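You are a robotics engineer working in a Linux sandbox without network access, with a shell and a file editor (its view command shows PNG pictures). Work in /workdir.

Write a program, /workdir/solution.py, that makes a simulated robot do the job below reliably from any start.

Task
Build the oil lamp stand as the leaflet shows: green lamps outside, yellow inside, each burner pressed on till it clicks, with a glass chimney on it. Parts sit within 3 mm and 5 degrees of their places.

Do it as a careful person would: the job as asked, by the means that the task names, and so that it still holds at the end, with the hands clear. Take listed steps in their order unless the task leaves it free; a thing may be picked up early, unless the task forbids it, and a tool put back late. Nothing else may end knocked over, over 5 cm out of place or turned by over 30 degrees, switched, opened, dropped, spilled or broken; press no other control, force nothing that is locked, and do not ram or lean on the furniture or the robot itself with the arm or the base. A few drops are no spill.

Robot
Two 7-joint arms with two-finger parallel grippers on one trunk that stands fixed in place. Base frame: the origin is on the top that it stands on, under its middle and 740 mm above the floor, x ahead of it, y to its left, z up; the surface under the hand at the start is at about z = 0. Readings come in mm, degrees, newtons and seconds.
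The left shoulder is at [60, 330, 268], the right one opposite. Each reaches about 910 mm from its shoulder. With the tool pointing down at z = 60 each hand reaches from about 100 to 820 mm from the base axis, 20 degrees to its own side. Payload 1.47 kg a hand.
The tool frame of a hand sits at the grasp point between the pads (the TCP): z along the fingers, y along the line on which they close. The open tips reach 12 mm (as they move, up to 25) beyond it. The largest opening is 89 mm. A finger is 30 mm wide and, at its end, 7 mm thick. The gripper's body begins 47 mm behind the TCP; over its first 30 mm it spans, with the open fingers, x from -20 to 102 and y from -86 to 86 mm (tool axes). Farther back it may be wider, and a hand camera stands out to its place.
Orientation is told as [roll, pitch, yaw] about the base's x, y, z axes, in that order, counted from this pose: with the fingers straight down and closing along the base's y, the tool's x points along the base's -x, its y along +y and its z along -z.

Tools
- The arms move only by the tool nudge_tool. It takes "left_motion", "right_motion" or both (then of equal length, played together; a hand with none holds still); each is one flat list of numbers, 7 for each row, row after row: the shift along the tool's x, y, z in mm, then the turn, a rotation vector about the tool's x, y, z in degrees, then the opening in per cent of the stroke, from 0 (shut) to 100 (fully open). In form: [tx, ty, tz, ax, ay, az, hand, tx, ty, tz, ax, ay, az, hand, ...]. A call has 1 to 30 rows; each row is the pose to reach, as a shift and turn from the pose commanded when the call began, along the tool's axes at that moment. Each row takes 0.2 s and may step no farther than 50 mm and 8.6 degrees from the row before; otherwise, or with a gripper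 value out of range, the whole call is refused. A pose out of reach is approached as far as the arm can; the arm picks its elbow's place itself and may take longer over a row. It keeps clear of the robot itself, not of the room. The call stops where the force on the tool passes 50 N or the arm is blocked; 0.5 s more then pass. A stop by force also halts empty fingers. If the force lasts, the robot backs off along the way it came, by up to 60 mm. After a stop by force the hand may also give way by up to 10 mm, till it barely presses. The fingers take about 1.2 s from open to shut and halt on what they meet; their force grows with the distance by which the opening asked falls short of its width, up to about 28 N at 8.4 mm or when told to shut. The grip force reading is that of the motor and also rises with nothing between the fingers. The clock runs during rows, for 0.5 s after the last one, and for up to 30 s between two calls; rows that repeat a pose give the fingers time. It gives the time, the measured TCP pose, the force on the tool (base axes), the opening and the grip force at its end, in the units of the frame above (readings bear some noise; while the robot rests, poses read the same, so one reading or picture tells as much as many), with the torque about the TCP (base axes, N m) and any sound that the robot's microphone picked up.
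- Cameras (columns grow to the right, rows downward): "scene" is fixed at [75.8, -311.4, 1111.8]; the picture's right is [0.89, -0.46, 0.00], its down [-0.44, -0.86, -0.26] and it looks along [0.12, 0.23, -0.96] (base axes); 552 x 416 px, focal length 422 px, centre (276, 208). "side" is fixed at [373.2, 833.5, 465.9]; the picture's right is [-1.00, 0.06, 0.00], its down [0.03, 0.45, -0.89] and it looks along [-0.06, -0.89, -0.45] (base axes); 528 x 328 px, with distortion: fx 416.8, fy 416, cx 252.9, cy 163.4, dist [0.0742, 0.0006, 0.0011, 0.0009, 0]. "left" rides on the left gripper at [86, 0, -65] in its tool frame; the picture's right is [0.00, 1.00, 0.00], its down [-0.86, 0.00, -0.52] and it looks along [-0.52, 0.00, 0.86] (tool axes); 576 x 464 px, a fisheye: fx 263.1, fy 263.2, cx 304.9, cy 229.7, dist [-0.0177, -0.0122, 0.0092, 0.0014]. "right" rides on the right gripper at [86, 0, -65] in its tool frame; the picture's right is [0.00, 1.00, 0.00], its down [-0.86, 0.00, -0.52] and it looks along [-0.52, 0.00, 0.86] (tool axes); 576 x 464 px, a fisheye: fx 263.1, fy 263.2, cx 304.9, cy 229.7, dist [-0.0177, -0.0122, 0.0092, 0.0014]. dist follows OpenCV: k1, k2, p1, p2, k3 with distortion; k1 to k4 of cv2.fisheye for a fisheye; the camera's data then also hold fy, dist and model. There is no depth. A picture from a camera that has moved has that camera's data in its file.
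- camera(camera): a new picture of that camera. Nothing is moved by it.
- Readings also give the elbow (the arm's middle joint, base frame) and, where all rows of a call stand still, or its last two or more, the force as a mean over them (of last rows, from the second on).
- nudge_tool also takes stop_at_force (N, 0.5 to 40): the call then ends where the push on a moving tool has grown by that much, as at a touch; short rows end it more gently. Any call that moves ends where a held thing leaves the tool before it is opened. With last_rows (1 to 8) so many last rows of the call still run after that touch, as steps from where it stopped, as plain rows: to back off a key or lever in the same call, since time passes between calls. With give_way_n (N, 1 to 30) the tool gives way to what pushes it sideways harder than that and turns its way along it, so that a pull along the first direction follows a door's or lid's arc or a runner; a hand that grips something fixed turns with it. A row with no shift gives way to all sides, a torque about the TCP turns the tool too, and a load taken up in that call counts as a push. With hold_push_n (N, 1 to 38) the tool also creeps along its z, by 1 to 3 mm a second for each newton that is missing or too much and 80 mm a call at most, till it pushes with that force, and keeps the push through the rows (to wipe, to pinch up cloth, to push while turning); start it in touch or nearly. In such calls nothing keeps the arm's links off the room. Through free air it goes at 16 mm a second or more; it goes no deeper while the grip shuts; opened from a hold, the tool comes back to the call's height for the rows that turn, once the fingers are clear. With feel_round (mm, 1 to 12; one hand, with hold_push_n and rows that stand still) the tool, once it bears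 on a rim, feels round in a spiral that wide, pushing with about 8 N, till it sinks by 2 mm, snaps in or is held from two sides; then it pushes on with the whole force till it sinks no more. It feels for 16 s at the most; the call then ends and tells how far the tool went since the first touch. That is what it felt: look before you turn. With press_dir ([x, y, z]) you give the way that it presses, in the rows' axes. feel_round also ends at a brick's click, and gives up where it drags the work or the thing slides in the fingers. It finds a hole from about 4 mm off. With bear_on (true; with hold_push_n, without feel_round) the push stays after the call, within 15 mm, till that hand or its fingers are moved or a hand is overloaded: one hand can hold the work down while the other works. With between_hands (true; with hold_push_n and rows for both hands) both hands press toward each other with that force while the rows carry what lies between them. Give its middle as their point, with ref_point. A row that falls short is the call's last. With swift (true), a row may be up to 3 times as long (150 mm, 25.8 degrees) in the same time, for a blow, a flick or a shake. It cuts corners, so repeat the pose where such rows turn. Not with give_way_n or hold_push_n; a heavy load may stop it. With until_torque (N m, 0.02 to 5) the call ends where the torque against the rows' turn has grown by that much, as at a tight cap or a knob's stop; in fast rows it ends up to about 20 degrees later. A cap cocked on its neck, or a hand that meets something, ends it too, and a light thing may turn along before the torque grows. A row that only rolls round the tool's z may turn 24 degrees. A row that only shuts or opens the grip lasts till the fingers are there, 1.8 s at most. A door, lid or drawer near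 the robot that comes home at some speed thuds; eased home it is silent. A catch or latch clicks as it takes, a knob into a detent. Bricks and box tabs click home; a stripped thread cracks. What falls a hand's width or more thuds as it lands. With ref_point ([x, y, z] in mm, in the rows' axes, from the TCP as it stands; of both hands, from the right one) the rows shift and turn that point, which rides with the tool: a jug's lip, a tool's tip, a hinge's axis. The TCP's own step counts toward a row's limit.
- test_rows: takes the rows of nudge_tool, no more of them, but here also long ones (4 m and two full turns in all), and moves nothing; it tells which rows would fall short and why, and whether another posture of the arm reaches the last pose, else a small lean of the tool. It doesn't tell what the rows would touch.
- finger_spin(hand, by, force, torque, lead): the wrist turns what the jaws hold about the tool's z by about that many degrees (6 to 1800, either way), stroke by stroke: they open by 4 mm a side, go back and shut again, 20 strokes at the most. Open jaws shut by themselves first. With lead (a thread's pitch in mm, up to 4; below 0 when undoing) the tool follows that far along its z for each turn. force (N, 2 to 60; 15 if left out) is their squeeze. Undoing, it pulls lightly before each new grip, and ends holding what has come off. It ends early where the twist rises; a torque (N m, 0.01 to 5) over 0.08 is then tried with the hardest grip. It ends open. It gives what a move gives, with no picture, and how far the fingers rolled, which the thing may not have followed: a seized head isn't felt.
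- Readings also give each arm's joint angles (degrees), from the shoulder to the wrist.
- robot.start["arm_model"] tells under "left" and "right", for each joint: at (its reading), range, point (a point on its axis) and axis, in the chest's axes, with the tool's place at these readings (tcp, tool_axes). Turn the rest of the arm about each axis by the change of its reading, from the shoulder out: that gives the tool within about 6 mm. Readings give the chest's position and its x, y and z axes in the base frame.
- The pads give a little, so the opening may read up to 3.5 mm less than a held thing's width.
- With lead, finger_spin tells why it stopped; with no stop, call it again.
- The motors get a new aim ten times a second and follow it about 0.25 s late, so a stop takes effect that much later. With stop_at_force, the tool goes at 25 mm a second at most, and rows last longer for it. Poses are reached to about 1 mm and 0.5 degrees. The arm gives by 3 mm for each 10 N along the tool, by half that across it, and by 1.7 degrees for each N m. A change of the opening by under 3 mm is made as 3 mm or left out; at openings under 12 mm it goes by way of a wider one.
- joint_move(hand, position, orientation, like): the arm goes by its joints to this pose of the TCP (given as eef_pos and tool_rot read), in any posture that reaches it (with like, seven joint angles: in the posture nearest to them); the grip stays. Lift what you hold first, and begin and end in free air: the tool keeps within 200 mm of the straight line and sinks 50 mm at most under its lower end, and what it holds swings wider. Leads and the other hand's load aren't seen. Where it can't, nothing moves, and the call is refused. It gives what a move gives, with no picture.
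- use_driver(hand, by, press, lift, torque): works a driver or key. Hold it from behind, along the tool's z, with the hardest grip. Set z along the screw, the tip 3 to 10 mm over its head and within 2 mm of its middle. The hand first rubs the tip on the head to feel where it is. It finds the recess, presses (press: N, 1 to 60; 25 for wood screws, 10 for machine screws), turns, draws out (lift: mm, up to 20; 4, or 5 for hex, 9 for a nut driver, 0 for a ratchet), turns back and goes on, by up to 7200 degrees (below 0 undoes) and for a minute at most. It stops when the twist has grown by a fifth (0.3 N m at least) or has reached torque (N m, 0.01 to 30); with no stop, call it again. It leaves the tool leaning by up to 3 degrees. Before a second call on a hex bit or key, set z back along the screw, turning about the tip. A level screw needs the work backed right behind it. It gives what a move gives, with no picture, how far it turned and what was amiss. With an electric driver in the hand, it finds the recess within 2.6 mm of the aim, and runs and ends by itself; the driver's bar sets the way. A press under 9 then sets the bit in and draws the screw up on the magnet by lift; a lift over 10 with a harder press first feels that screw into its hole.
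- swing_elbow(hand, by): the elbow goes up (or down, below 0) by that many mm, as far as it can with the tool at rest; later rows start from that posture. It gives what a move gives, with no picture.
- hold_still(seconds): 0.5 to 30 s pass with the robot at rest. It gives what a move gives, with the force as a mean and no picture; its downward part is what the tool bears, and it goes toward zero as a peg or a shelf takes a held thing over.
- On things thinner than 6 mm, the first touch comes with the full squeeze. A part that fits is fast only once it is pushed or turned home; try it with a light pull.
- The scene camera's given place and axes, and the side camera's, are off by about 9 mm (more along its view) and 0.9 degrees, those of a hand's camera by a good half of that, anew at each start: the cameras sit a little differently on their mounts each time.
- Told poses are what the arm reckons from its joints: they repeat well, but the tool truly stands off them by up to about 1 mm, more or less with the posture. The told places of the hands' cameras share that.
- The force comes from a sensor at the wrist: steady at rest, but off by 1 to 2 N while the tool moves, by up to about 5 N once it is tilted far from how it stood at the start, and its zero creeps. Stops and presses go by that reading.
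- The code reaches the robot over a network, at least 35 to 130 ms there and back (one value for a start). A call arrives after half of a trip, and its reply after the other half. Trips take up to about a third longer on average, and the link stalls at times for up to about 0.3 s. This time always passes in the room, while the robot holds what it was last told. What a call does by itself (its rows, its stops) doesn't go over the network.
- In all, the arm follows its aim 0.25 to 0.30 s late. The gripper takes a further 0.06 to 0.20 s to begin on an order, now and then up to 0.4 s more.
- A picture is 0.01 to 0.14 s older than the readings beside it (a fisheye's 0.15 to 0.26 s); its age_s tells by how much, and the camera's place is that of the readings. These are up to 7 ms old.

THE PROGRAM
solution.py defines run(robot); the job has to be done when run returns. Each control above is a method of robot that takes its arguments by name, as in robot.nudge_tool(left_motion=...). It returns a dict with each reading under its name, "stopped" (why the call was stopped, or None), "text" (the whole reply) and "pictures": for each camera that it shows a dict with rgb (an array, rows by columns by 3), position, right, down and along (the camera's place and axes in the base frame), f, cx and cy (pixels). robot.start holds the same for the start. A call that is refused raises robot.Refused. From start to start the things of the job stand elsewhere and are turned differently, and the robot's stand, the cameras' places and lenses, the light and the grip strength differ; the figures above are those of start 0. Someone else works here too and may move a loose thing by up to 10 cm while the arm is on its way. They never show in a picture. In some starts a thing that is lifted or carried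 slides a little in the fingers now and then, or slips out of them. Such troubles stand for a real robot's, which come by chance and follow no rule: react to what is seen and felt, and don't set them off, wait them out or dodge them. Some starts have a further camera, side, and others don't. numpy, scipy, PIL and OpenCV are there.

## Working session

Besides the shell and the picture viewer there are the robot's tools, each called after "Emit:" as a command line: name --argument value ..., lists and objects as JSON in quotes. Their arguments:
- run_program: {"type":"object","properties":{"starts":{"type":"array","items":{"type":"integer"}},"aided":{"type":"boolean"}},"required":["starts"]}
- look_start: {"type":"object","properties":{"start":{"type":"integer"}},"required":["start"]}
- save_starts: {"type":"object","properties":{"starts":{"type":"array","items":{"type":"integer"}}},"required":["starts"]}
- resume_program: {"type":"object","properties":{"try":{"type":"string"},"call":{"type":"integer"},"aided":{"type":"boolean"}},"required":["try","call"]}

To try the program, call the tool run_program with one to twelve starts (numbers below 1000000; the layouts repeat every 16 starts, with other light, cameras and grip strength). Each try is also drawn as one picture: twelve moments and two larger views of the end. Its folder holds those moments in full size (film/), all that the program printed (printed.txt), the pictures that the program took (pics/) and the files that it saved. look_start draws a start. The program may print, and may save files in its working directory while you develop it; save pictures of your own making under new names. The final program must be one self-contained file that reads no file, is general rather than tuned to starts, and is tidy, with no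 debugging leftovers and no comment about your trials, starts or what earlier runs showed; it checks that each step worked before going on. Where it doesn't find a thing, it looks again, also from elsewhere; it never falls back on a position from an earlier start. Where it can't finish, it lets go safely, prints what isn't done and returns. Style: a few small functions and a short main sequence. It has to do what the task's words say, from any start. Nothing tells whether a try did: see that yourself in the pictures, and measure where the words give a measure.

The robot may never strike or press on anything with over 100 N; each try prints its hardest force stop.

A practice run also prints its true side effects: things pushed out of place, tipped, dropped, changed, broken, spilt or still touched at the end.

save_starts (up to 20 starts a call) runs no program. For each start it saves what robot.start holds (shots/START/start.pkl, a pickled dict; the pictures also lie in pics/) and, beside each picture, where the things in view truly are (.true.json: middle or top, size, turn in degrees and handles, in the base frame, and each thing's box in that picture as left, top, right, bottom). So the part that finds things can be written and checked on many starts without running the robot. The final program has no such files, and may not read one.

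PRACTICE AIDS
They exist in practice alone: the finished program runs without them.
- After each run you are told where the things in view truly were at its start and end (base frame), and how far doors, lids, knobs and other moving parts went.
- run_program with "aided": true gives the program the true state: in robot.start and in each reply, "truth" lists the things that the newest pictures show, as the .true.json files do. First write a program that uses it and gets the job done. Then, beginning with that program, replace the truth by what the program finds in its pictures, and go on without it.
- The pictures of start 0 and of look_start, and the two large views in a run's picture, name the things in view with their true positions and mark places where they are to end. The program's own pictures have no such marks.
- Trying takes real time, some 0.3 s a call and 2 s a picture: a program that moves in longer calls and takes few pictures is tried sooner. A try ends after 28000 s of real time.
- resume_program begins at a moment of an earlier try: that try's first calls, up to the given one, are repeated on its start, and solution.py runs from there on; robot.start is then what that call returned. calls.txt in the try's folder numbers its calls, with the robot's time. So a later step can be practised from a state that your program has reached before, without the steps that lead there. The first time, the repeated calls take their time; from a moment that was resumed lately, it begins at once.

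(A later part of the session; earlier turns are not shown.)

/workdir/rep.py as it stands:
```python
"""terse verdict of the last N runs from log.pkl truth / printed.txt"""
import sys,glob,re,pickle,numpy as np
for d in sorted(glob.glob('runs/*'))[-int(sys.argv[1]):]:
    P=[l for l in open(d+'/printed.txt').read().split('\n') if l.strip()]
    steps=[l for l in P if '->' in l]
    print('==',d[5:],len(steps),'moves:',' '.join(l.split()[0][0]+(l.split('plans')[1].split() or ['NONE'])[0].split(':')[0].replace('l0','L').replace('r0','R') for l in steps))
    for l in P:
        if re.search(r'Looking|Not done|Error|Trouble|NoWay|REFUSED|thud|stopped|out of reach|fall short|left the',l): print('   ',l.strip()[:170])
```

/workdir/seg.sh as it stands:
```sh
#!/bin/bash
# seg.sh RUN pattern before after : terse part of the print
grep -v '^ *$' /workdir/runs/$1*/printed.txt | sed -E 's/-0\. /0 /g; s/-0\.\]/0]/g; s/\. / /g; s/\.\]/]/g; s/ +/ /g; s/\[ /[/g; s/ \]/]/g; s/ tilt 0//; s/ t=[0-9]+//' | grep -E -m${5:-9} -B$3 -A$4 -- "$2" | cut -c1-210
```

```bash
cd /workdir && python3 rep.py 6 | cut -c1-170; grep -h -A1 "    line" runs/068*/printed.txt | grep -v "^--" | sed -E 's/ +/ /g; s/\[[0-9]+ t=[0-9]+\]//' | paste - - | cut -c1-120; for d in runs/068*; do grep -v '^ *$' $d/printed.txt | tail -1; done
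```

```text
== 068_start119 23 moves: pL pR rR tL tl-15 tR tR tR bL lR tL bL lL tL bR lL tR bR lR cL cL cr15 cR
    [654] nudge_tool ['stopped in row 3 (right hand): the held thing left the tool; the commanded pose is now the measured one']
== 068_start121 4 moves: pL pR pr-15 rR
    [156] nudge_tool ['stopped in row 5 (right hand): the held thing left the tool; the commanded pose is now the measured one']
    Looking again: the right hand was held up on its way.
    [274] nudge_tool ['stopped in row 5 (right hand): the held thing left the tool; the commanded pose is now the measured one']
    Looking again: the right hand was held up on its way.
    Looking again: no rail stands ready for its place.
    Looking again: no rail stands ready for its place.
    Looking again: no rail stands ready for its place.
    Looking again: no rail stands ready for its place.
    Looking again: no rail stands ready for its place.
    Looking again: no rail stands ready for its place.
    Looking again: no rail stands ready for its place.
    Looking again: no rail stands ready for its place.
    Looking again: no rail stands ready for its place.
    Looking again: no rail stands ready for its place.
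== 068_start123 23 moves: pL pL rL tl-15 tL tL tR tL bL lL tL bL lL tL bL lL tL bR lL cL cL cl-15 cR
== 068_start125 23 moves: pL pR rL tL tL tR tR tL bL lL tL bl-15 lL tL br-15 lL tL bR lL cl-15 cL cR cR
    [375] nudge_tool ['heard: snap', 'stopped in row 2 (right hand): the force on the tool passed its limit at 50 N (the readings are from after the stop); the commanded 
    [552] nudge_tool ['stopped in row 4 (right hand): the held thing left the tool; the commanded pose is now the measured one']
== 068_start126 24 moves: pL pR rR tL tL tR tR tR tL bL lL tL bL lL tL bR lL tR bR lR cL cL cr-15 cR
    Looking again: the tank is not in the left hand.
    [543] nudge_tool ['stopped in row 4 (left hand): the held thing left the tool; the commanded pose is now the measured one']
== 068_start127 23 moves: pl-15 pL rL tL tL tL tR tL bL lL tL bL lL tL bL lL tL bR lL cL cL cL cR
 line -0.0 0.79 [ 0.1 -0.1]	 touch [ 0.8 -0.2 0. 0.1 -0.2 0.3] [ 0.8 -0.6 0. ] 
 line 0.1 0.74 [0.7 0.2]	 touch [ 0.1 0. 0.4 -0.3 0.2 -0.2] [ 0.6 -0.6 -0.3] 
 line -0.5 0.7 [-1.4 0.5]	 touch [-0.3 0.1 -0.1 0.2 0.3 -0. ] [ 0.2 -0.6 -0.2] 
 line 0.0 0.74 [-0.2 0.1]	 touch [-0.1 0.5 0.2 -0. 0.1 0. ] [ 0.5 -0.5 -0.2] 
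 line 0.0 0.69 [-0.4 -0.1]	 touch [ 0.3 -0.1 -0.2 0.1 -0. 0.1] [0.1 0.3 0.1] 
 line -0.4 0.76 [0.1 0.3]	 touch [-0.1 0.1 -0. -0.2 -0.2 0. ] [0.3 0.3 0.1] 
 line -0.3 0.84 [0.5 0.1]	 touch [-0.1 -0.1 -0.1 -0. 0.1 -0. ] [0.4 0.4 0. ] 
 line 0.0 0.75 [-0.3 0. ]	 touch [ 0.5 0.3 0.2 0.2 -0.3 -0.2] [-0.6 1. 0.2] 
 line -0.1 0.87 [-1.1 -0.1]	 touch [-0.4 -0.2 -0.3 -0. -0.2 -0. ] [-0.4 1. -0.1] 
 line -0.0 0.88 [0.2 0.1]	 touch [-0.4 -0.1 -0.5 0.1 0.2 0.2] [-0.3 0.8 -0.7] 
 line 0.1 0.8 [0.1 0.4]	 touch [ 0. 0.1 0.3 -0. -0.1 -0.1] [-0.8 -0.4 -0.3] 
 line -0.1 0.8 [0.1 0.5]	 touch [ 0.2 -0.6 0.2 0.1 -0.2 -0.2] [-0.4 -0.9 -0.1] 
 line -0.3 0.84 [-0.3 0.2]	 touch [ 0. -0.4 0.2 0.2 0.1 0. ] [ 0.1 0.4 -0.1] 
 line 0.2 0.79 [0.6 0.5]	 touch [-0.1 -0.5 -0.5 0. 0. 0.1] [ 0.1 0.2 -0.3] 
 line -0.1 0.78 [1.2 0.1]	 touch [ 0.5 -0.3 -0.3 0.2 -0.1 0. ] [-0.3 -1. -0.1] 
 line -0.2 0.76 [-0.2 0.4]	 touch [-0.3 0.1 -0.2 0.3 0.2 0.1] [ 0.4 -1.2 -0.1] 
 line 0.1 0.62 [ 0.1 -0.3]	 touch [-0.2 0.3 0.5 0.1 0.1 0.3] [ 0. -0.2 -1.2] 
 line -0.5 0.65 [ 0.6 -0.2]	 touch [-0. -0.4 -0. -0.2 -0.3 -0.1] [ 0. -0.4 -0.9] 
 line -0.1 0.82 [0.1 0. ]	 touch [-0.2 -0.1 0.6 0.1 0.1 0.3] [-0.1 -0.3 -1.3] 
 line 0.2 0.81 [0.2 0.1]	 touch [-0.3 0.3 -0.2 0.1 -0. 0.1] [-0.3 -0.4 -0.1] 
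The stand is built.
Not in place: 1 of 1 rails, 4 of 4 lamps, 4 of 4 chimneys
The stand is built.
The stand is built.
The stand is built.
The stand is built.
```

```bash
cd /workdir && ls && ./seg.sh 068_start121 "held up" 3 10 | cut -c1-260 | head -80; wc -l src/*.py
```

```text
__pycache__
base.py
cal1.py
cal2.py
cal3.py
dbg_log.py
ex1.py
ex10.py
ex11.py
ex12.py
ex13.py
ex14.py
ex15.py
ex16.py
ex2.py
ex3.py
ex4.py
ex5.py
ex6.py
ex7.py
ex8.py
ex9.py
exp1.py
exp_chim.py
fitlib.py
g1.py
geo.py
lf.py
m5.npy
mk.sh
mkres.py
mont.py
off.py
old
pics
pr.sh
rep.py
runs
seg.sh
shots
solution.py
src
start0
sub.py
t1.py
t10.py
t11.py
t12.py
t13.py
t14.py
t15.py
t16.py
t17.py
t18.py
t19.py
t2.py
t20.py
t21.py
t22.py
t23.py
t24.py
t25.py
t26.py
t27.py
t28.py
t29.py
t3.py
t30.py
t31.py
t32.py
t33.py
t34.py
t35.py
t36.py
t37.py
t38.py
t39.py
t4.py
t40.py
t41.py
t42.py
t43.py
t44.py
t45.py
t46.py
t47.py
t48.py
t49.py
t5.py
t50.py
t51.py
t52.py
t53.py
t54.py
t55.py
t56.py
t57.py
t58.py
t59.py
t6.py
t60.py
t61.py
t62.py
t63.py
t7.py
t8.py
t9.py
t_leaf.py
tr.py
v
x.sh
xbase.py
 see post [0.5 -0.5 0] 0.64 [151]
 grip 34.4 [-0.1 0.4 0.1] [155]
 [156] nudge_tool ['stopped in row 5 (right hand): the held thing left the tool; the commanded pose is now the measured one']
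Looking again: the right hand was held up on its way.
 kept 11 rail [292.1 -67.9] 91.9 0.91 [array([-1.19, -4.37, -1.7 , -0.17, 0.28, -0.17]), array([1.86, 6.77, 3.21, 0.31, 0.07, 0.46])]
 leaflet [-2 -1 0 0 0 0] 0.84 foot [398.1 -63.1] 88.1 0.5 
 agree 1.61 1.60 [0.5 0.1 0 0 0 0]
+po 0.58 -po 0.09 
bu 340 450 0.64, po 522 -453 0.60, cl [532 -506] 22[240]
post [522 -453] -> [392 -235 28] [240] plans r-15
 see post [0 -0.1 0] 0.67 [246]
 grip 34.0 [-1.2 0.5 0.1] [250]
 slid 0.0 0.68 [256]
 see peg [-0.1 -0.5 0] 0.91 [256]
--
 see rail [-0.9 -0.8 -0.2] 0.98 [269]
 grip 56.0 [-0.4 0.4 0.2] [273]
 [274] nudge_tool ['stopped in row 5 (right hand): the held thing left the tool; the commanded pose is now the measured one']
Looking again: the right hand was held up on its way.
 kept 12 rail [296.5 -66.4] 92.9 0.92 [array([-1.19, -4.37, -1.7 , -0.17, 0.28, -0.17]), array([1.86, 6.77, 3.21, 0.31, 0.07, 0.46])]
 leaflet [1 0 0 0 0 0] 0.83 foot [398.2 -63.2] 87.9 0.38 
 agree 1.32 1.34 [0.3 -0.1 0 0 0 -0.1]
+po 0.51 +po 0.56 -ra 0.11 
[359]
Looking again: no rail stands ready for its place.
 kept 11 rail [296.6 -66.5] 92.9 0.92 [array([-1.19, -4.37, -1.7 , -0.17, 0.28, -0.17]), array([1.86, 6.77, 3.21, 0.31, 0.07, 0.46])]
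 leaflet [0 -1 0 0 0 0] 0.88 foot [398.5 -61.6] 88.0 0.36 
 agree 1.39 1.40 [0 -0.4 0 0 0 0]
+po 0.55 +po 0.63 -ra 0.11 
   92 src/a_head.py
  156 src/b_parts.py
  146 src/c_view.py
  140 src/d_hand.py
  116 src/e_room.py
  267 src/f_survey.py
  404 src/g_build.py
 1321 total
```

```bash
cd /workdir && cat src/g_build.py
```

```text
# ---------------------------------------------------------------- planning a move

# lean, end_lean: of the hand when it takes a part and when it sets it down; twist: its heading on a fallen part;
# back: how far leaning fingers stay short of the part's middle, where there is no room beyond it.
Grip = namedtuple("Grip", "lean end_lean twist back", defaults=[0, 0])
LEANS, STEEPEST = (0, 15, -15, 30, -28), 63


def grips(kind, to_seat):
    """The ways to hold a part, in groups, the better ones first. A fallen part is turned
    upright as far as the hand can lean; failing that, it is just laid where there is more room."""
    if kind.tilt:
        twists = [twist for twist in range(0, 360, 30) if width_for(kind, Grip(0, 0, twist)) < 70]
        righting = [[Grip(lean, min(lean + kind.tilt, STEEPEST))] for lean in (-28, -15, 0)]
        return righting + [[Grip(lean, lean, twist, 7 * (abs(lean) > 20)) for twist in twists] for lean in (*LEANS, 45)]
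    groups = [[Grip(lean, lean) for lean in leans] for leans in (LEANS[:3], LEANS[3:4 if kind is RAIL else 5])]
    return groups if to_seat else groups + [[Grip(lean, lean, back=7) for lean in (-28, 30, 45)]]


def width_for(kind, grip):
    return np.hypot(kind.width * np.cos(np.radians(grip.twist)), kind.length * np.sin(np.radians(grip.twist)))


def grip_pose(kind, place, yaw, lean, back=0):
    """The tool's pose when it holds a part at this place."""
    height = kind.tips + 15 * abs(np.sin(np.radians(lean))) + 10 * np.cos(np.radians(lean))
    pads = pose(*place[:3, 3], yaw=yaw) @ pose(back * np.sign(lean), 0, height, pitch=lean)
    return pads @ DOWN @ pose(z=10 - tip_reach(kind.width))


def way_down(hand, kind, tool):
    """From the pose that looks at a place straight down to it."""
    return [raised(tool, height) for height in (110, 70, 30, 0)]


def way_to_seat(hand, kind, tool):
    """From the pose that looks past the held part at its seat down to the seat."""
    polar = hand.polar_of(tool)
    if kind is RAIL:
        lookout = polar + (0, 0, 150, 90 if polar[3] < 170 else -90, 0)
        return [hand.place_of(lookout), *hand.arc(lookout, polar + (0, 0, 150, 0, 0))[2::3], raised(tool, 60), tool]
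    above = raised(tool, kind.height + 25)
    return [pose(*-40 * unit(tool[:2, 0])) @ above, above, raised(tool, 30), tool]


def rated_ways(hand, room, ways, opening, but):
    """The (cost, poses) of the ways that are clear and within reach, the roomiest and easiest first."""
    found = []
    for poses in ways:
        radius, _, _, turn, _ = hand.polar_of(poses[-1])
        if 5 < turn < 335 and all(map(hand.spans, poses)):
            gap = room_for(hand, room, poses, opening, but=but).min()
            if gap > 3:
                cramp = 320 - radius - np.hypot(*(hand.wrist(poses[-1]) - hand.shoulder)[:2])
                strain = abs(turn - 110) / 200 + radius / 500 + max(radius - 620, 0) / 12 + max(cramp, 0) / 10
                found.append((60 / min(gap, 30) + strain, poses))
    return sorted(found, key=lambda rated: rated[0])


def headings(kind, place):
    return heading(place) + np.arange(0, 360, 360 if kind.tilt else 180 if kind.length else 15)


def takes(hand, room, thing, grip):
    kind = thing.kind
    tools = [grip_pose(kind, thing.pose, yaw + grip.twist, grip.lean, grip.back) for yaw in headings(kind, thing.pose)]
    ways = [way_down(hand, kind, tool) for tool in tools]
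    return rated_ways(hand, room, ways, width_for(kind, grip) + 20, [thing, *thing.supports])


def puts(hand, room, thing, slot, grip):
    kind, place, way = slot.kind, slot.pose(), way_to_seat if slot.supports else way_down
    ways = [way(hand, kind, grip_pose(kind, place, yaw, grip.end_lean)) for yaw in headings(kind, place)]
    return rated_ways(hand, room, ways, width_for(thing.kind, grip) + 10, [thing, *slot.supports])


def plans(room, thing, slots):
    """The (hand, grip, slot) with which the thing can be both taken and put down, the easiest first."""
    for group, slot in itertools.product(grips(thing.kind, any(slot.supports for slot in slots)), slots):
        found = []
        for grip, hand in itertools.product(group, room.hands):
            take = takes(hand, room, thing, grip)
            put = take and puts(hand, room, thing, slot, grip)
            if put:
                found.append((abs(grip.lean) / 3 + take[0][0] + put[0][0], (hand, grip, slot)))
        yield from (plan for _, plan in sorted(found, key=lambda rated: rated[0]))


# ---------------------------------------------------------------- taking and putting

def locate(thing, view):
    """Moves the thing to where a near view shows it; it must be about where it is expected."""
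    seen = Thing(thing.kind, thing.pose)
    fit([seen], [view], *((ON_STAND, 8) if thing.pose[2, 3] > 1 else (ON_TABLE, 24)))
    print('    see', thing.kind.name, difference(thing.pose, seen.pose)[[0, 1, 5]].round(1), round(likeness(seen, [view]), 2), TRUE(seen), CALL())  #dbg
    if likeness(seen, [view]) < 0.8 * thing.kind.faintest:
        raise Trouble(f"the {thing.kind.name} is not where it was")
    thing.pose = seen.pose


def arrive(hand, room, ways):
    """Travels to the start of the first way that the arm can go through; gives the tool's heading at its end."""
    for other in room.hands:
        if other is not hand and ways:
            park(other, room)
    for _, poses in ways[:6]:
        with suppress(NoWay):
            travel(hand, room, hand.polar_of(poses[0]))
            if hand.reaches(poses):
                return heading(poses[-1])
    raise NoWay(f"the {hand.name} hand can't get there")


def grasp(hand, tool, width):
    """Goes straight down round a part and shuts the fingers."""
    hand.jaws(width + 20)
    hand.glide(raised(tool, 70))
    if not hand.play(hand.line(tool, 10) + [tool], stop_at_force=8):
        raise (Trouble if hand.stopped else NoWay)(f"the {hand.name} hand doesn't get down to a part")
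    hand.jaws(0)
    print('    grip', hand.width, hand.force, CALL())  #dbg


def let_go(hand, rise):
    hand.jaws(hand.width + 10)
    hand.held = None
    hand.glide(raised(hand.aim, rise), 20)


def feel_ends(hand, chimney, tool):
    """A lying chimney looks the same from both ends; the fingers tell its bottom, which is 4 mm wider."""
    grasp(hand, pose(*31 * chimney.pose[:3, 0]) @ tool, chimney.kind.width)
    narrow = hand.width < 32.7
    let_go(hand, 70)
    if narrow:
        chimney.pose = chimney.pose @ pose(-11, yaw=180)
        raise NoWay("the chimney lies the other way round")


def take(hand, room, thing, grip):
    kind, width = thing.kind, width_for(thing.kind, grip)
    hand.opening = width + 20
    yaw = arrive(hand, room, takes(hand, room, thing, grip))
    hand.jaws(width + 20)
    locate(thing, hand.look())
    if kind.length:
        yaw += wrap(heading(thing.pose) + grip.twist - yaw, 180)
    tool = grip_pose(kind, thing.pose, yaw, grip.lean, grip.back)
    if kind.upright is CHIMNEY and grip.end_lean > grip.lean:
        feel_ends(hand, thing, tool)
    grasp(hand, tool, width)
    if abs(hand.width - width) > (width - 15 if kind.tilt else 4):
        raise Trouble(f"the {kind.name} is not in the {hand.name} hand")
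    (room.built if thing.supports else room.loose).remove(thing)
    hand.held, hand.grip, hand.clicked = thing, inv(hand.pose) @ pose(*thing.pose[:3, 3], yaw=heading(hand.pose)), False
    hand.grip[1, 3] = 0
    if thing.supports:
        hand.glide(raised(hand.pose, kind.depth + 4), 2)
    hand.glide(raised(tool, 110), 20)


def note_slide(hand, view):
    """Corrects the grip where a picture shows that the held part has slid down in the fingers."""
    kind, place = hand.held.kind, view.tool @ hand.grip
    score, slide = max((likeness(Thing(kind, raised(place, -by)), [view], 1), by) for by in np.arange(-2, 20, 0.5))
    print('    slid', slide, round(score, 2), TRUE(Thing(kind, raised(place, -slide))), CALL())  #dbg
    if score > kind.faintest and slide > 2:
        hand.grip = inv(view.tool) @ raised(place, 1 - slide)


def aim_at(hand, room, slot, yaw):
    """Looks past the held part at what is to bear it; gives the part's pose on its seat."""
    view = hand.look()
    note_slide(hand, view)
    view.hide(view.tool @ hand.grip, hand.held.blocks(), 6)
    for other in room.built:
        if other.supports == slot.supports:
            view.hide(other.pose, other.blocks())
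    for support in slot.supports:
        locate(support, view)
    place = slot.pose()
    if slot.kind.length:
        yaw += wrap(heading(place) - yaw, 180)
    return pose(*place[:3, 3], yaw=yaw)


def line_up(hand, lamp, place):
    """A chimney that brushes its burner can upset all the lamps, so the two are measured once more, side by side."""
    hand.glide(raised(place @ inv(hand.grip), CHIMNEY.depth + 6), 15)
    view = hand.look()
    edge, burner = Thing(CHIMNEY_EDGE, view.tool @ hand.grip), Thing(BURNER, raised(lamp.pose, 51.4))
    fit([edge], [view], (2, 0, 0, 0, 0, 0), 2)
    print('    line', difference(view.tool @ hand.grip, edge.pose)[0].round(1), round(likeness(edge, [view]), 2), end=' ')  #dbg
    if likeness(edge, [view]) > CHIMNEY_EDGE.faintest:
        hand.grip = inv(view.tool) @ edge.pose
    view.hide(edge.pose, hand.held.blocks(), 3)
    fit([burner], [view], (2, 2, 0, 0, 0, 0), 2)
    print(difference(place, burner.pose)[:2].round(1))  #dbg
    return pose(*(burner.pose - place)[:2, 3] / 2) @ place


def press(hand, limit, done):
    """Pushes down in small steps till done() or up to a force, and eases off again.
    The springy arm would tip what it presses on, so each step also steers against side force and drift."""
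    start, rest, steer = hand.pose, hand.force, np.zeros(3)
    slant = 0.4 * unit((hand.shoulder - start[:3, 3]) * (1, 1, 0))
    for _ in range(40):
        force, drift = hand.force - rest, (hand.pose - start)[:3, 3]
        if done() or force[2] > limit:
            break
        if force[2] > 1:
            steer += (0.2 * force - 0.4 * drift) * (1, 1, 0)
        spring = max(hand.pose[2, 3] - hand.aim[2, 3], 0)
        spring += min(1 + 0.3 * spring, 2.5)
        if not hand.play([pose(*steer + spring * slant + (0, 0, drift[2] - spring)) @ start] * 2):
            break
    print('    press', drift.round(1), force.round(1), hand.width, hand.clicked, CALL())  #dbg
    hand.play(hand.line(hand.pose, 3))


def lower(hand, place):
    """Lowers the held part onto its seat; tells whether it got there."""
    def seated(slack=2.3):
        return (hand.pose @ hand.grip)[2, 3] < place[2, 3] + slack

    tool, depth = place @ inv(hand.grip), hand.held.kind.depth
    hand.glide(raised(tool, depth + 5), 15)
    hand.play(hand.line(tool, 1.5), stop_at_force=3)
    print('    touch', difference(tool, hand.pose).round(1), hand.force, CALL())  #dbg
    if not seated():
        note_slide(hand, hand.look())
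    if not seated():
        press(hand, 6, seated)
    return seated(min(0.45 * depth, 6))


def centre(hand, room, place):
    """The play of the joints adds up, so the seated part is eased toward its place as counted from the foot."""
    a, b = (peg.pose[:2, 3] for peg in room.placed(PEG))
    off = min(((a + b) / 2 + (b - a) * x / np.ptp(PEGS) - place[:2, 3] for x in (*PEGS, *HOLES, 0)), key=np.linalg.norm)
    distance = np.linalg.norm(off)
    print('    centre', off.round(1))  #dbg
    if 0.4 < distance < 4.5:
        hand.play([pose(*unit(off) * min(distance, 2.5)) @ hand.aim] * 3)


def join(hand, room, tank):
    """Presses the held burner on till it clicks, unless it slides in the fingers; gives the lamp."""
    lamp, low = Thing(LAMP, tank.pose, tank.colour), hand.pose[2, 3] - 6
    room.loose[room.loose.index(tank)] = lamp
    for name, change in (("tank", -1), ("burner", -1), ("lamp", 1)):
        room.stock[name] += change
    press(hand, 38, lambda: hand.clicked or hand.pose[2, 3] < low)
    room.unclicked = None if hand.clicked else lamp
    return lamp


def put(hand, room, slot, grip):
    """Sets the held part on its seat and looks whether it sits there."""
    kind = slot.kind
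    place = aim_at(hand, room, slot, arrive(hand, room, puts(hand, room, hand.held, slot, grip)))
    tool = place @ inv(hand.grip)
    hand.glide(raised(tool, hand.aim[2, 3] - tool[2, 3]))
    if kind is CHIMNEY:
        place = line_up(hand, *slot.supports, place)
    if not any(lower(hand, place @ pose(*shift)) for shift in ((0, 0), (1.8, 0), (-1.8, 0), (0, 1.8), (0, -1.8))):
        raise Trouble(f"the {kind.name} doesn't go onto its seat")
    if kind not in (BURNER, CHIMNEY):
        centre(hand, room, place)
    if kind is BURNER:
        thing = join(hand, room, *slot.supports)
    else:
        thing = Thing(kind, place, slot.colour, slot.supports)
        room.built.append(thing)
    let_go(hand, kind.height + 45)
    locate(thing, hand.look())


def set_down(hand, room, slot, grip):
    """Lowers the held part onto the bare table till it touches. If it doesn't stand then, it has to be found anew."""
    thing = hand.held
    arrive(hand, room, puts(hand, room, thing, slot, grip))
    hand.glide(raised(hand.aim, -75), 15)
    hand.play(hand.line(raised(hand.aim, -60), 2), stop_at_force=3)
    x, y, _ = moved(hand.pose, (0, 0, tip_reach(hand.width) - 10))
    print('    down', hand.pose[:3, 3].round(1), hand.force, CALL())  #dbg
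    if thing.kind.tilt + grip.lean - grip.end_lean < 30:
        room.loose.append(Thing(slot.kind, pose(x, y, yaw=heading(hand.pose)), thing.colour))
    let_go(hand, 100)


def carry(room, things, slots):
    """Brings the first of the things that can be handled to one of the slots; tells whether there was one."""
    for thing in things:
        for hand, grip, slot in plans(room, thing, slots):
            print(thing.kind.name, thing.kind.tilt or '', thing.pose[:2, 3].round(), '->', slot.pose()[:3, 3].round(), CALL(), 'plans', hand.name[0] + '/'.join(map(str, grip if thing.kind.tilt or grip.back else grip[:1])))  #dbg
            with suppress(NoWay):
                take(hand, room, thing, grip)
            if hand.held:
                (put if slot.supports else set_down)(hand, room, slot, grip)
                return True
    return False


def fill(room, slot):
    """Brings a fitting part to the slot; one that lies or stands badly is first stood on a free spot."""
    def parts(most_tilt):
        return [thing for thing in room.lying(slot.kind) if thing.colour == slot.colour and thing.kind.tilt <= most_tilt]

    if not (carry(room, parts(0), [slot])
            or carry(room, parts(180), room.free_slots(slot.kind)) and carry(room, parts(0), [slot])):
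        raise Trouble(f"no {slot.kind.name} stands ready for its place")


def click(room, lamp):
    """Presses on the burner's rim with both finger tips till it clicks."""
    ways = {hand: takes(hand, room, lamp, Grip(0, 0)) for hand in room.hands}
    hand = min(ways, key=lambda hand: ways[hand][0][0] if ways[hand] else np.inf)
    yaw = arrive(hand, room, ways[hand])
    locate(lamp, hand.look())
    rim = pose(*lamp.pose[:2, 3], LAMP.rim[1], yaw=yaw) @ DOWN @ pose(z=-tip_reach(33))
    hand.glide(raised(rim, 20))
    hand.jaws(33)
    hand.glide(raised(rim, 2), 6)
    hand.clicked = False
    press(hand, 38, lambda: hand.clicked)
    room.unclicked = None if hand.clicked else lamp
    hand.play(hand.line(raised(hand.aim, 12), 3))
    hand.glide(raised(hand.aim, 60))
    if room.unclicked:
        raise Trouble("a burner doesn't click")


def free_hand(hand, room):
    """Gets the hand out of whatever it was doing; a part that it still holds goes back on the table."""
    hand.jaws(0 if hand.held else min(hand.width + 10, STROKE))
    if hand.width < 4:
        hand.held = None
    hand.play(hand.line(raised(hand.aim, np.clip(260 - hand.aim[2, 3], 0, 100)), 15))
    if hand.held:
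        kind, lean = hand.held.kind.upright or hand.held.kind, hand.polar()[4]
        for slot in [Slot(kind, (), hand.held.pose)] if kind is RAIL else room.free_slots(kind):
            with suppress(NoWay):
                return set_down(hand, room, slot, Grip(lean, lean))
        raise Trouble(f"the {hand.name} hand finds no place for the {kind.name}")


# ---------------------------------------------------------------- the job

def fill_all(room, kind):
    for slot in room.empty_slots(kind):
        fill(room, slot)


def fit_burner(room):
    """One move toward the next lamp. The stand is too loose to press on: the click shakes tanks out of the rail.
    So a tank is lifted out, takes its burner backed by the table, and goes back."""
    lamps, tanks = room.lying(LAMP), room.lying(TANK)
    if lamps and room.unclicked:
        click(room, min(lamps, key=lambda lamp: apart(lamp.pose, room.unclicked.pose)))
    elif slots := [slot for slot in room.empty_slots(LAMP) for lamp in lamps if slot.colour == lamp.colour]:
        fill(room, slots[0])
    elif tanks and not tanks[0].kind.tilt:
        fill(room, Slot(BURNER, (tanks[0],), pose(z=52.4)))
    elif not carry(room, tanks or room.placed(TANK), room.free_slots(TANK)):
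        raise Trouble("no tank is at hand for a burner")


def build(room):
    """Does what is still to be done, in the leaflet's order."""
    fill_all(room, POST)
    fill_all(room, RAIL)
    if not room.stock["lamp"]:
        fill_all(room, TANK)
    while len(room.placed(LAMP)) < 4:
        fit_burner(room)
    fill_all(room, CHIMNEY)


def not_done(room):
    wanted = (POST, 2), (RAIL, 1), (LAMP, 4), (CHIMNEY, 4)
    return [f"{count - len(room.placed(kind))} of {count} {kind.name}s" for kind, count in wanted
            if len(room.placed(kind)) < count]


def run(robot):
    hands = [Hand(robot, name) for name in ("left", "right")]
    pictures = robot.start["pictures"]
    room = Room(hands, find_leaflet([View(pictures["scene"])] + [View(pictures[hand.name], hand) for hand in hands]))
    for attempt in range(12):
        try:
            for hand in hands * bool(attempt):
                free_hand(hand, room)
            survey(room, skew=(0, 0, 1, -1)[attempt % 4])
            if not not_done(room):
                return print("The stand is built.")
            build(room)
        except Trouble as trouble:
            print(f"Looking again: {trouble}.")
    for hand in hands:
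        with suppress(Trouble):
            free_hand(hand, room)
            park(hand, room)
    print("Not in place:", ", ".join(not_done(room)) or "nothing, but the last look is lacking")
```

```bash
cd /workdir && cat src/a_head.py src/b_parts.py src/c_view.py
```

```text
"""Builds the oil lamp stand: two posts, the rail, four tanks, four burners, four chimneys.

Lengths are mm, angles degrees, forces newtons; a pose is a 4 x 4 matrix in the base frame.
"""
import itertools
import re
from collections import namedtuple
from contextlib import suppress

import cv2
import numpy as np
from scipy import ndimage
from scipy.spatial.transform import Rotation


class Trouble(Exception):
    """A step did not go as planned."""


class NoWay(Trouble):
    """The arm can't get to a place in the way that was planned."""


# ---------------------------------------------------------------- geometry

def pose(x=0, y=0, z=0, roll=0, pitch=0, yaw=0):
    m = np.eye(4)
    m[:3, :3] = Rotation.from_euler("xyz", [roll, pitch, yaw], degrees=True).as_matrix()
    m[:3, 3] = x, y, z
    return m


DOWN = pose(pitch=180)
inv = np.linalg.inv


def moved(m, points):
    return np.asarray(points, float) @ m[:3, :3].T + m[:3, 3]


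def raised(m, by):
    return pose(z=by) @ m


def heading(m):
    return np.degrees(np.arctan2(-m[0, 1], m[1, 1]))


def wrap(angle, period=360):
    return (angle + period / 2) % period - period / 2


def apart(a, b):
    """Horizontal distance between two poses."""
    return np.hypot(*(a[:2, 3] - b[:2, 3]))


def difference(a, b):
    """Shift and turn from pose a to pose b, along the axes of a."""
    d = inv(a) @ b
    return np.r_[d[:3, 3], Rotation.from_matrix(d[:3, :3]).as_rotvec(degrees=True)]


def displaced(m, change):
    """The opposite of difference()."""
    d = np.eye(4)
    d[:3, :3] = Rotation.from_rotvec(change[3:], degrees=True).as_matrix()
    d[:3, 3] = change[:3]
    return m @ d


def block(xs, ys, zs, step=12):
    """Points that fill a box."""
    axes = [np.linspace(a, b, int(abs(b - a) / step) + 2) for a, b in (xs, ys, zs)]
    return np.array(list(itertools.product(*axes)))


def table_grid(z, step):
    x, y = np.meshgrid(np.arange(-200, 1000, step), np.arange(-900, 900, step), indexing="ij")
    return np.stack([x, y, np.full(x.shape, z)], -1).astype(float)


def unit(vectors):
    return vectors / (np.linalg.norm(vectors, axis=-1, keepdims=True) + 1e-9)


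def sample(image, uv, how=cv2.INTER_LINEAR):
    """The image's values at a two-dimensional array of (column, row) places."""
    uv = np.clip(uv, -9, 9999).astype(np.float32)
    return cv2.remap(image, uv[..., 0], uv[..., 1], how)


# ---------------------------------------------------------------- the parts

PEGS, HOLES = (-172, 172), (-117, -39, 39, 117)
FOOT_TOP = 28


def ring(x, z, radius, count=None):
    """Points on a level circle, each with its tangent."""
    a = np.linspace(0, 2 * np.pi, count or int(10 + 1.3 * radius), endpoint=False)
    c, s, zero = np.cos(a), np.sin(a), 0 * a
    return np.c_[x + radius * c, radius * s, z + zero, -s, c, zero]


def segment(a, b, step):
    """Points on a straight edge, each with its tangent."""
    way = np.subtract(b, a)
    count = int(np.linalg.norm(way) / step) + 1
    return np.c_[a + np.outer(np.arange(count) + 0.5, way) / count, np.tile(way / np.linalg.norm(way), (count, 1))]


def turned(profile, rings=None):
    """The outline of a turned shape, given by (radius, height) corners, as a function of the eye's place.
    rings: the circles that show on it, if they are other than those of its corners."""
    creases = [ring(0, z, radius) for radius, z in rings or profile]
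    section = np.zeros((1000, 400), np.uint8)
    corners = np.array([(-2, profile[0][1]), *profile, (-2, profile[-1][1])]) + (0, 5)
    section = cv2.erode(cv2.fillPoly(section, [np.int32(10 * corners)], 1), np.ones((7, 7)))

    def outline(eye):
        edges = list(creases)
        for (r1, z1), (r2, z2) in zip(profile, profile[1:]):
            grazing = (r1 + (r2 - r1) / max(z2 - z1, 1) * (eye[2] - z1)) / np.hypot(*eye[:2])
            if z2 - z1 > 2 and abs(grazing) < 1:
                for a in np.arctan2(eye[1], eye[0]) + np.arccos(grazing) * np.array([1, -1]):
                    c, s = np.cos(a), np.sin(a)
                    edges.append(segment((r1 * c, r1 * s, z1), (r2 * c, r2 * s, z2), 3))
        edges = np.concatenate(edges)
        rays = edges[:, None, :3] + unit(eye - edges[:, None, :3]) * np.arange(1, 70, 1.5)[:, None]
        inside = sample(section, 10 * np.stack([np.hypot(rays[..., 0], rays[..., 1]), rays[..., 2] + 5], -1))
        return edges[~inside.any(1)]
    return outline


def board(half_x, half_y, top, eye):
    """The top edges of a board, and the bottom edges that face the eye."""
    corners = np.array([(1, 1), (-1, 1), (-1, -1), (1, -1), (1, 1)]) * (half_x, half_y)
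    return [segment((*a, z), (*b, z), 12) for a, b in zip(corners, corners[1:]) for z in (top, 0)
            if z or (eye[:2] - a) @ (a + b) > 0]


def rail_outline(eye):
    holes = [ring(x, 16, 18.75) for x in HOLES] + [ring(x, 16, 7.4) for x in PEGS]
    return np.concatenate(board(195, 28, 16, eye) + holes)


def foot_outline(eye):
    pegs = [PEG.outline(eye - (x, 0, FOOT_TOP)) + (x, 0, FOOT_TOP, 0, 0, 0) for x in PEGS]
    return np.concatenate(board(205, 50, FOOT_TOP - 3, eye) + pegs)


def leaflet_outline(_):
    """An A3 sheet that leans back by 30 degrees."""
    corners = np.array([(0, 210, 0), (0, -210, 0), (148.5, -210, 257), (148.5, 210, 257), (0, 210, 0)])
    return np.concatenate([segment(a, b, 12) for a, b in zip(corners, corners[1:])])


PEG_SHAPE = [(9.5, 0), (9.5, 26), (7.5, 31)]
POST_SHAPE = [(17, 0), (17, 62), (7, 62), (7, 82), (4.3, 87)]
TANK_SHAPE = [(18, 0), (18, 14), (24, 14), (24, 46), (20, 50), (11.3, 50), (11.3, 56.5), (10, 58)]
BURNER_SHAPE = [(11.5, 0), (16, 0), (16, 8), (21.6, 8), (21.6, 19), (18.3, 19), (18.3, 11), (4, 11), (4, 26), (2.8, 26), (2.8, 33)]
CHIMNEY_SHAPE = [(16, 0), (16, 10), (20.3, 22), (20.3, 31), (15.5, 47), (15.5, 56)]
CHIMNEY_RINGS = [(16, 0), (20.3, 27), (15.3, 56), (13.1, 56)]
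CHIMNEY_BORE = [(14, 0), (14, 12), (17, 22), (17, 32), (12.5, 47), (12.5, 56)]
LAMP_SHAPE = TANK_SHAPE[:5] + [(16, 50)] + [(radius, z + 51.4) for radius, z in BURNER_SHAPE[2:]]

# faintest: the least likeness() that counts as seeing it; rim: radius and height of its most telling circle;
# tips: how high the finger tips stay above its underside; depth: how far it sinks onto its seat;
# tilt, upright: for a part that has fallen over, by how much, and its kind when it stands.
Kind = namedtuple("Kind", "name outline length width height faintest rim tips depth tilt upright",
                  defaults=[None, 0, 0, 0, None])
LEAFLET = Kind("leaflet", leaflet_outline, 420, 0, 257, 0.4)
FOOT = Kind("foot", foot_outline, 410, 100, FOOT_TOP, 0.3)
PEG = Kind("peg", turned(PEG_SHAPE), 0, 19, 31, 0.35)
RAIL = Kind("rail", rail_outline, 390, 56, 16, 0.45, None, 2.5, 25)
POST = Kind("post", turned(POST_SHAPE, POST_SHAPE + [(17.4, 40)]), 0, 34, 87, 0.4, (17, 62), 28, 31)
TANK = Kind("tank", turned(TANK_SHAPE), 0, 48, 58, 0.45, (23, 47), 21, 14)
BURNER = Kind("burner", turned(BURNER_SHAPE), 0, 43, 33, 0.4, (20, 19), 5, 7)
LAMP = Kind("lamp", turned(LAMP_SHAPE), 0, 48, 84.4, 0.42, (20, 70.4), 21, 14)  # a tank with its burner on
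CHIMNEY = Kind("chimney", turned(CHIMNEY_SHAPE, CHIMNEY_RINGS), 0, 40.5, 56, 0.26, (14, 56), 12.5, 8)
CHIMNEY_EDGE = CHIMNEY._replace(outline=turned([(16.8, 0), (16.8, 2)], [(16.8, 0)]))  # its lower edge alone


def fallen(kind, tilt, faintest, shown=None):
    """The kind tipped over toward -x, with its origin on the table under the place where it is gripped.
    shown: its outline, if that is another one when it lies."""
    frame = pose(pitch=-tilt) @ pose(z=-kind.tips - 10)
    xs, _, heights = moved(frame, Thing(kind, frame).blocks()[0]).T
    frame = raised(frame, -heights.min())

    def outline(eye):
        edges = (shown or kind.outline)(moved(inv(frame), eye))
        return np.c_[moved(frame, edges[:, :3]), edges[:, 3:] @ frame[:3, :3].T]
    return kind._replace(outline=outline, length=2 * abs(xs).max(), height=np.ptp(heights), rim=(0, -heights.min()),
                         tips=max(-heights.min() - 16, 2), faintest=faintest, tilt=tilt, upright=kind)


# How far a part may be off where it is expected, along and about its own axes.
ON_TABLE, ON_STAND = (10, 10, 0, 0, 0, 10), (4, 4, 0, 0, 0, 1)

# An upright box with rounded corners, from the table up to its top.
Solid = namedtuple("Solid", "pose half_x half_y radius top")


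class Thing:
    """A part; its pose is that of the middle of its underside, its score the likeness() at which it was found."""

    def __init__(self, kind, place, colour=None, supports=()):
        self.kind, self.pose, self.colour, self.supports = kind, place, colour, supports
        self.score = np.inf

    def solid(self):
        kind, flat = self.kind, pose(*self.pose[:2, 3], yaw=heading(self.pose))
        size = (kind.length / 2, kind.width / 2, 0) if kind.length else (0, 0, kind.width / 2)
        return Solid(flat, *size, self.pose[2, 3] + kind.height)

    def blocks(self):
        """Point clouds whose hulls cover the part, in its own frame."""
        kind = self.kind
        if kind.length:
            ends = np.linspace(-kind.length / 2, kind.length / 2, 9)
            return [block(xs, (-kind.width / 2, kind.width / 2), (0, kind.height), 60) for xs in zip(ends, ends[1:])]
        return [np.concatenate([kind.outline(np.array([x, 0, 200.0]))[::2, :3] for x in (-200, 200)])]


class Slot:
    """A place for a part: on one support, across two, or with none on the bare table."""

    def __init__(self, kind, supports, offset, colour=None):
        self.kind, self.supports, self.offset, self.colour = kind, supports, offset, colour

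    def pose(self):
        if not self.supports:
            return self.offset
        seats = [support.pose @ self.offset for support in self.supports]
        if len(seats) == 1:
            return pose(*seats[0][:3, 3])
        a, b = (seat[:3, 3] for seat in seats)
        return pose(*(a + b) / 2, yaw=np.degrees(np.arctan2(b[1] - a[1], b[0] - a[0])))


UPRIGHT = [POST, TANK, BURNER, LAMP, CHIMNEY]
FALLEN = [fallen(POST, 90, 0.32), fallen(TANK, 90, 0.24), fallen(TANK, 144, 0.34),
          fallen(BURNER, 50, 0.34), fallen(BURNER, 144, 0.34), fallen(LAMP, 90, 0.24),
          fallen(CHIMNEY, 90, 0.32, turned(CHIMNEY_BORE, [CHIMNEY_BORE[0], CHIMNEY_BORE[-1]]))]


# ---------------------------------------------------------------- pictures

def edge_field(rgb, floor):
    """The edge direction at each pixel as a doubled-angle vector; short where the edge is under the floor."""
    gx, gy = (cv2.Sobel(rgb, -1, dx, 1 - dx, scale=1 / 8) for dx in (1, 0))
    energy = (gx * gx + gy * gy).sum(2)
    return np.dstack([(gx * gx - gy * gy).sum(2), (2 * gx * gy).sum(2)]) / (energy + floor)[..., None]


def doubled(directions):
    x, y = np.moveaxis(directions, -1, 0)
    return np.stack([x * x - y * y, 2 * x * y], -1)


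class View:
    """A picture with its camera; a hand's camera rides on that hand's calibrated mount."""

    def __init__(self, picture, hand=None):
        self.picture, self.hand = picture, hand
        self.rgb = picture["rgb"].astype(np.float32)
        self.told = np.eye(4)
        self.told[:3] = np.array([picture[k] for k in ("right", "down", "along", "position")]).T
        self.usable = np.zeros(self.rgb.shape[:2], np.float32)
        self.usable[3:-3, 3:-3] = 1
        if hand:
            self.tool = self.told @ inv(CAMERA)
            self.tool[:3, 3] = hand.pose[:3, 3]
            self.told = self.tool @ CAMERA
            rows, columns = np.indices(self.usable.shape)
            self.usable *= np.hypot(columns - picture["cx"], rows - picture["cy"]) < 1.05 * picture["f"]
            self.hide(self.tool, hand_blocks(hand.width), 4 if hand.mount.any() else 20)
        self.smooth = cv2.GaussianBlur(self.rgb, None, 0.7)
        slope = sum(cv2.Sobel(self.smooth, -1, dx, 1 - dx, scale=1 / 8) ** 2 for dx in (1, 0)).sum(2)
        self.noise = np.percentile(slope[self.usable > 0], 30) + 0.05
        self.edges = edge_field(self.smooth, 8 * self.noise)

    def hide(self, place, blocks, margin=4):
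        """Leaves out the part of the picture that these point clouds cover."""
        covered = np.zeros(self.usable.shape, np.uint8)
        for points in blocks:
            cv2.fillConvexPoly(covered, cv2.convexHull(self.project(moved(place, points)).astype(np.int32)), 1)
        self.usable = self.usable * (cv2.dilate(covered, np.ones((2 * margin + 1,) * 2)) == 0)

    def camera(self):
        return displaced(self.told, self.hand.mount) if self.hand else self.told

    def pixels(self, points):
        """Where points, given in the camera's frame, lie in the picture."""
        p = self.picture
        x, y, z = np.moveaxis(points, -1, 0)
        if p.get("model") == "fisheye":
            off = np.hypot(x, y) + 1e-9
            angle = np.arctan2(off, z)
            scale = angle * np.polyval([*p["dist"][::-1], 1], np.minimum(angle, 1.3) ** 2) / off
        else:
            scale = 1 / np.maximum(z, 1)
        return np.stack([p["cx"] + p["f"] * scale * x, p["cy"] + p.get("fy", p["f"]) * scale * y], -1)

    def project(self, points):
        return self.pixels(moved(inv(self.camera()), points))

    def spot(self, points):
        """Where a two-dimensional array of points lies in the picture, and which of them are in plain sight."""
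        uv, eye = self.project(points), self.told[:2, 3]
        seen, rays = sample(self.usable, uv) > 0.99, points[..., :2] - eye
        for column in self.hand.shoulder[:2] * [(1, 1), (1, -1)] - eye if self.hand else ():
            nearest = np.clip(rays @ column / (rays ** 2 + 1e-9).sum(-1), 0, 1)[..., None] * rays
            seen &= np.linalg.norm(nearest - column, axis=-1) > 48
        return uv, seen


class Sighting:
    """A thing's outline laid over a view, and slid by up to so many pixels to where it fits best."""

    def __init__(self, thing, view, slide=0):
        self.thing, self.view = thing, view
        edges = thing.kind.outline(moved(inv(thing.pose), view.camera()[:3, 3]))
        (uv,), (seen,) = view.spot(moved(thing.pose, edges[None, :, :3]))
        along = unit(view.project(moved(thing.pose, edges[:, :3] + 0.1 * edges[:, 3:])) - uv)
        self.points, self.uv, self.normals = edges[seen, :3], uv[seen], along[seen, ::-1] * (1, -1)
        self.share, self.score = seen.mean(), 0
        if seen.any():
            shifts = np.array(list(itertools.product(range(-slide, slide + 1), repeat=2)))
            scores = (sample(view.edges, self.uv + shifts[:, None]) * doubled(self.normals)).sum(2).mean(1)
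            self.uv, self.score = self.uv + shifts[scores.argmax()], scores.max()

    def snap(self, reach):
        """Moves each point across the outline onto the edge that the picture shows there."""
        steps = np.arange(-reach - 1, reach + 1.1, 0.5)
        across = self.uv[:, None] + steps[:, None] * self.normals[:, None]
        along = self.normals[:, None, ::-1] * (1, -1)
        colours = sum(sample(self.view.rgb, across + k * along, cv2.INTER_CUBIC) for k in (-1.5, -0.5, 0.5, 1.5)) / 4
        slope = np.linalg.norm(colours[:, 2:] - colours[:, :-2], axis=2)
        a, b, c = slope[:, :-2], slope[:, 1:-1], slope[:, 2:]
        merit = b * (b >= np.maximum(a, c)) / (1 + (steps[2:-2] / reach) ** 2)
        best = np.arange(len(b)), merit.argmax(1)
        between = 0.25 * (a - c)[best] / np.minimum((a - 2 * b + c)[best], -1e-6)
        self.uv = self.uv + (steps[2:-2][best[1]] + between)[:, None] * self.normals
        self.weights = merit[best] ** 2 / (merit[best] ** 2 + 30 * self.view.noise)

    def misses(self, change):
        """The outline's distances from its edges, once the thing and the camera are displaced."""
        to_camera = inv(displaced(self.view.camera(), change[6:])) @ displaced(self.thing.pose, change[:6])
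        return ((self.view.pixels(moved(to_camera, self.points)) - self.uv) * self.normals).sum(1)


def fit(things, views, spread, slide, hands=()):
    """Moves the things, and the camera mounts of these hands, till outlines and pictures agree.
    spread: how far the things may be expected to be off, along and about their own axes."""
    unknowns = [*things, *hands]
    stiffness = 1 / np.maximum([*spread] * len(things) + [5, 5, 5, 0.6, 0.6, 0.6] * len(hands), 1e-3) ** 2
    total = np.concatenate([np.zeros(6 * len(things))] + [hand.mount for hand in hands])
    for reach in (3, 2.5, 2, 1.5, 1.5):
        terms = []
        for thing, view in itertools.product(things, views):
            sighting = Sighting(thing, view, slide if reach == 3 else 0)
            if sighting.share > 0.2 and sighting.score > 0.1:
                sighting.snap(reach)
                misses = sighting.misses(np.zeros(12))
                slopes = np.zeros((len(misses), len(total)))
                for offset, owner in ((0, thing), (6, view.hand)):
                    for k in range(6 * (owner in unknowns)):
                        nudged = sighting.misses(0.01 * np.eye(12)[offset + k])
                        slopes[:, 6 * unknowns.index(owner) + k] = (nudged - misses) / 0.01
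                terms.append((misses, slopes, sighting.weights))
        if not terms:
            return
        misses, slopes, weights = map(np.concatenate, zip(*terms))
        step = np.zeros(len(total))
        for tolerance in np.geomspace(10, reach / 4, 8):
            weighted = slopes.T * weights / (1 + ((misses + slopes @ step) / tolerance) ** 2)
            step = -np.linalg.solve(weighted @ slopes + np.diag(stiffness), weighted @ misses + stiffness * total)
        total += step
        for thing, change in zip(things, step.reshape(-1, 6)):
            thing.pose = displaced(thing.pose, change)
        for hand, mount in zip(hands, total.reshape(-1, 6)[len(things):]):
            hand.mount = mount.copy()


def likeness(thing, views, slide=0):
    """How well the thing's outline agrees with the pictures, from 0 to 1; near views count most."""
    sightings = [Sighting(thing, view, slide) for view in views]
    weights = [(s.share > (0.2 if thing.kind.length else 0.4)) * s.share / np.sum((s.view.told - thing.pose)[:3, 3] ** 2) for s in sightings]
    return np.dot(weights, [s.score for s in sightings]) / (sum(weights) + 1e-12)
```

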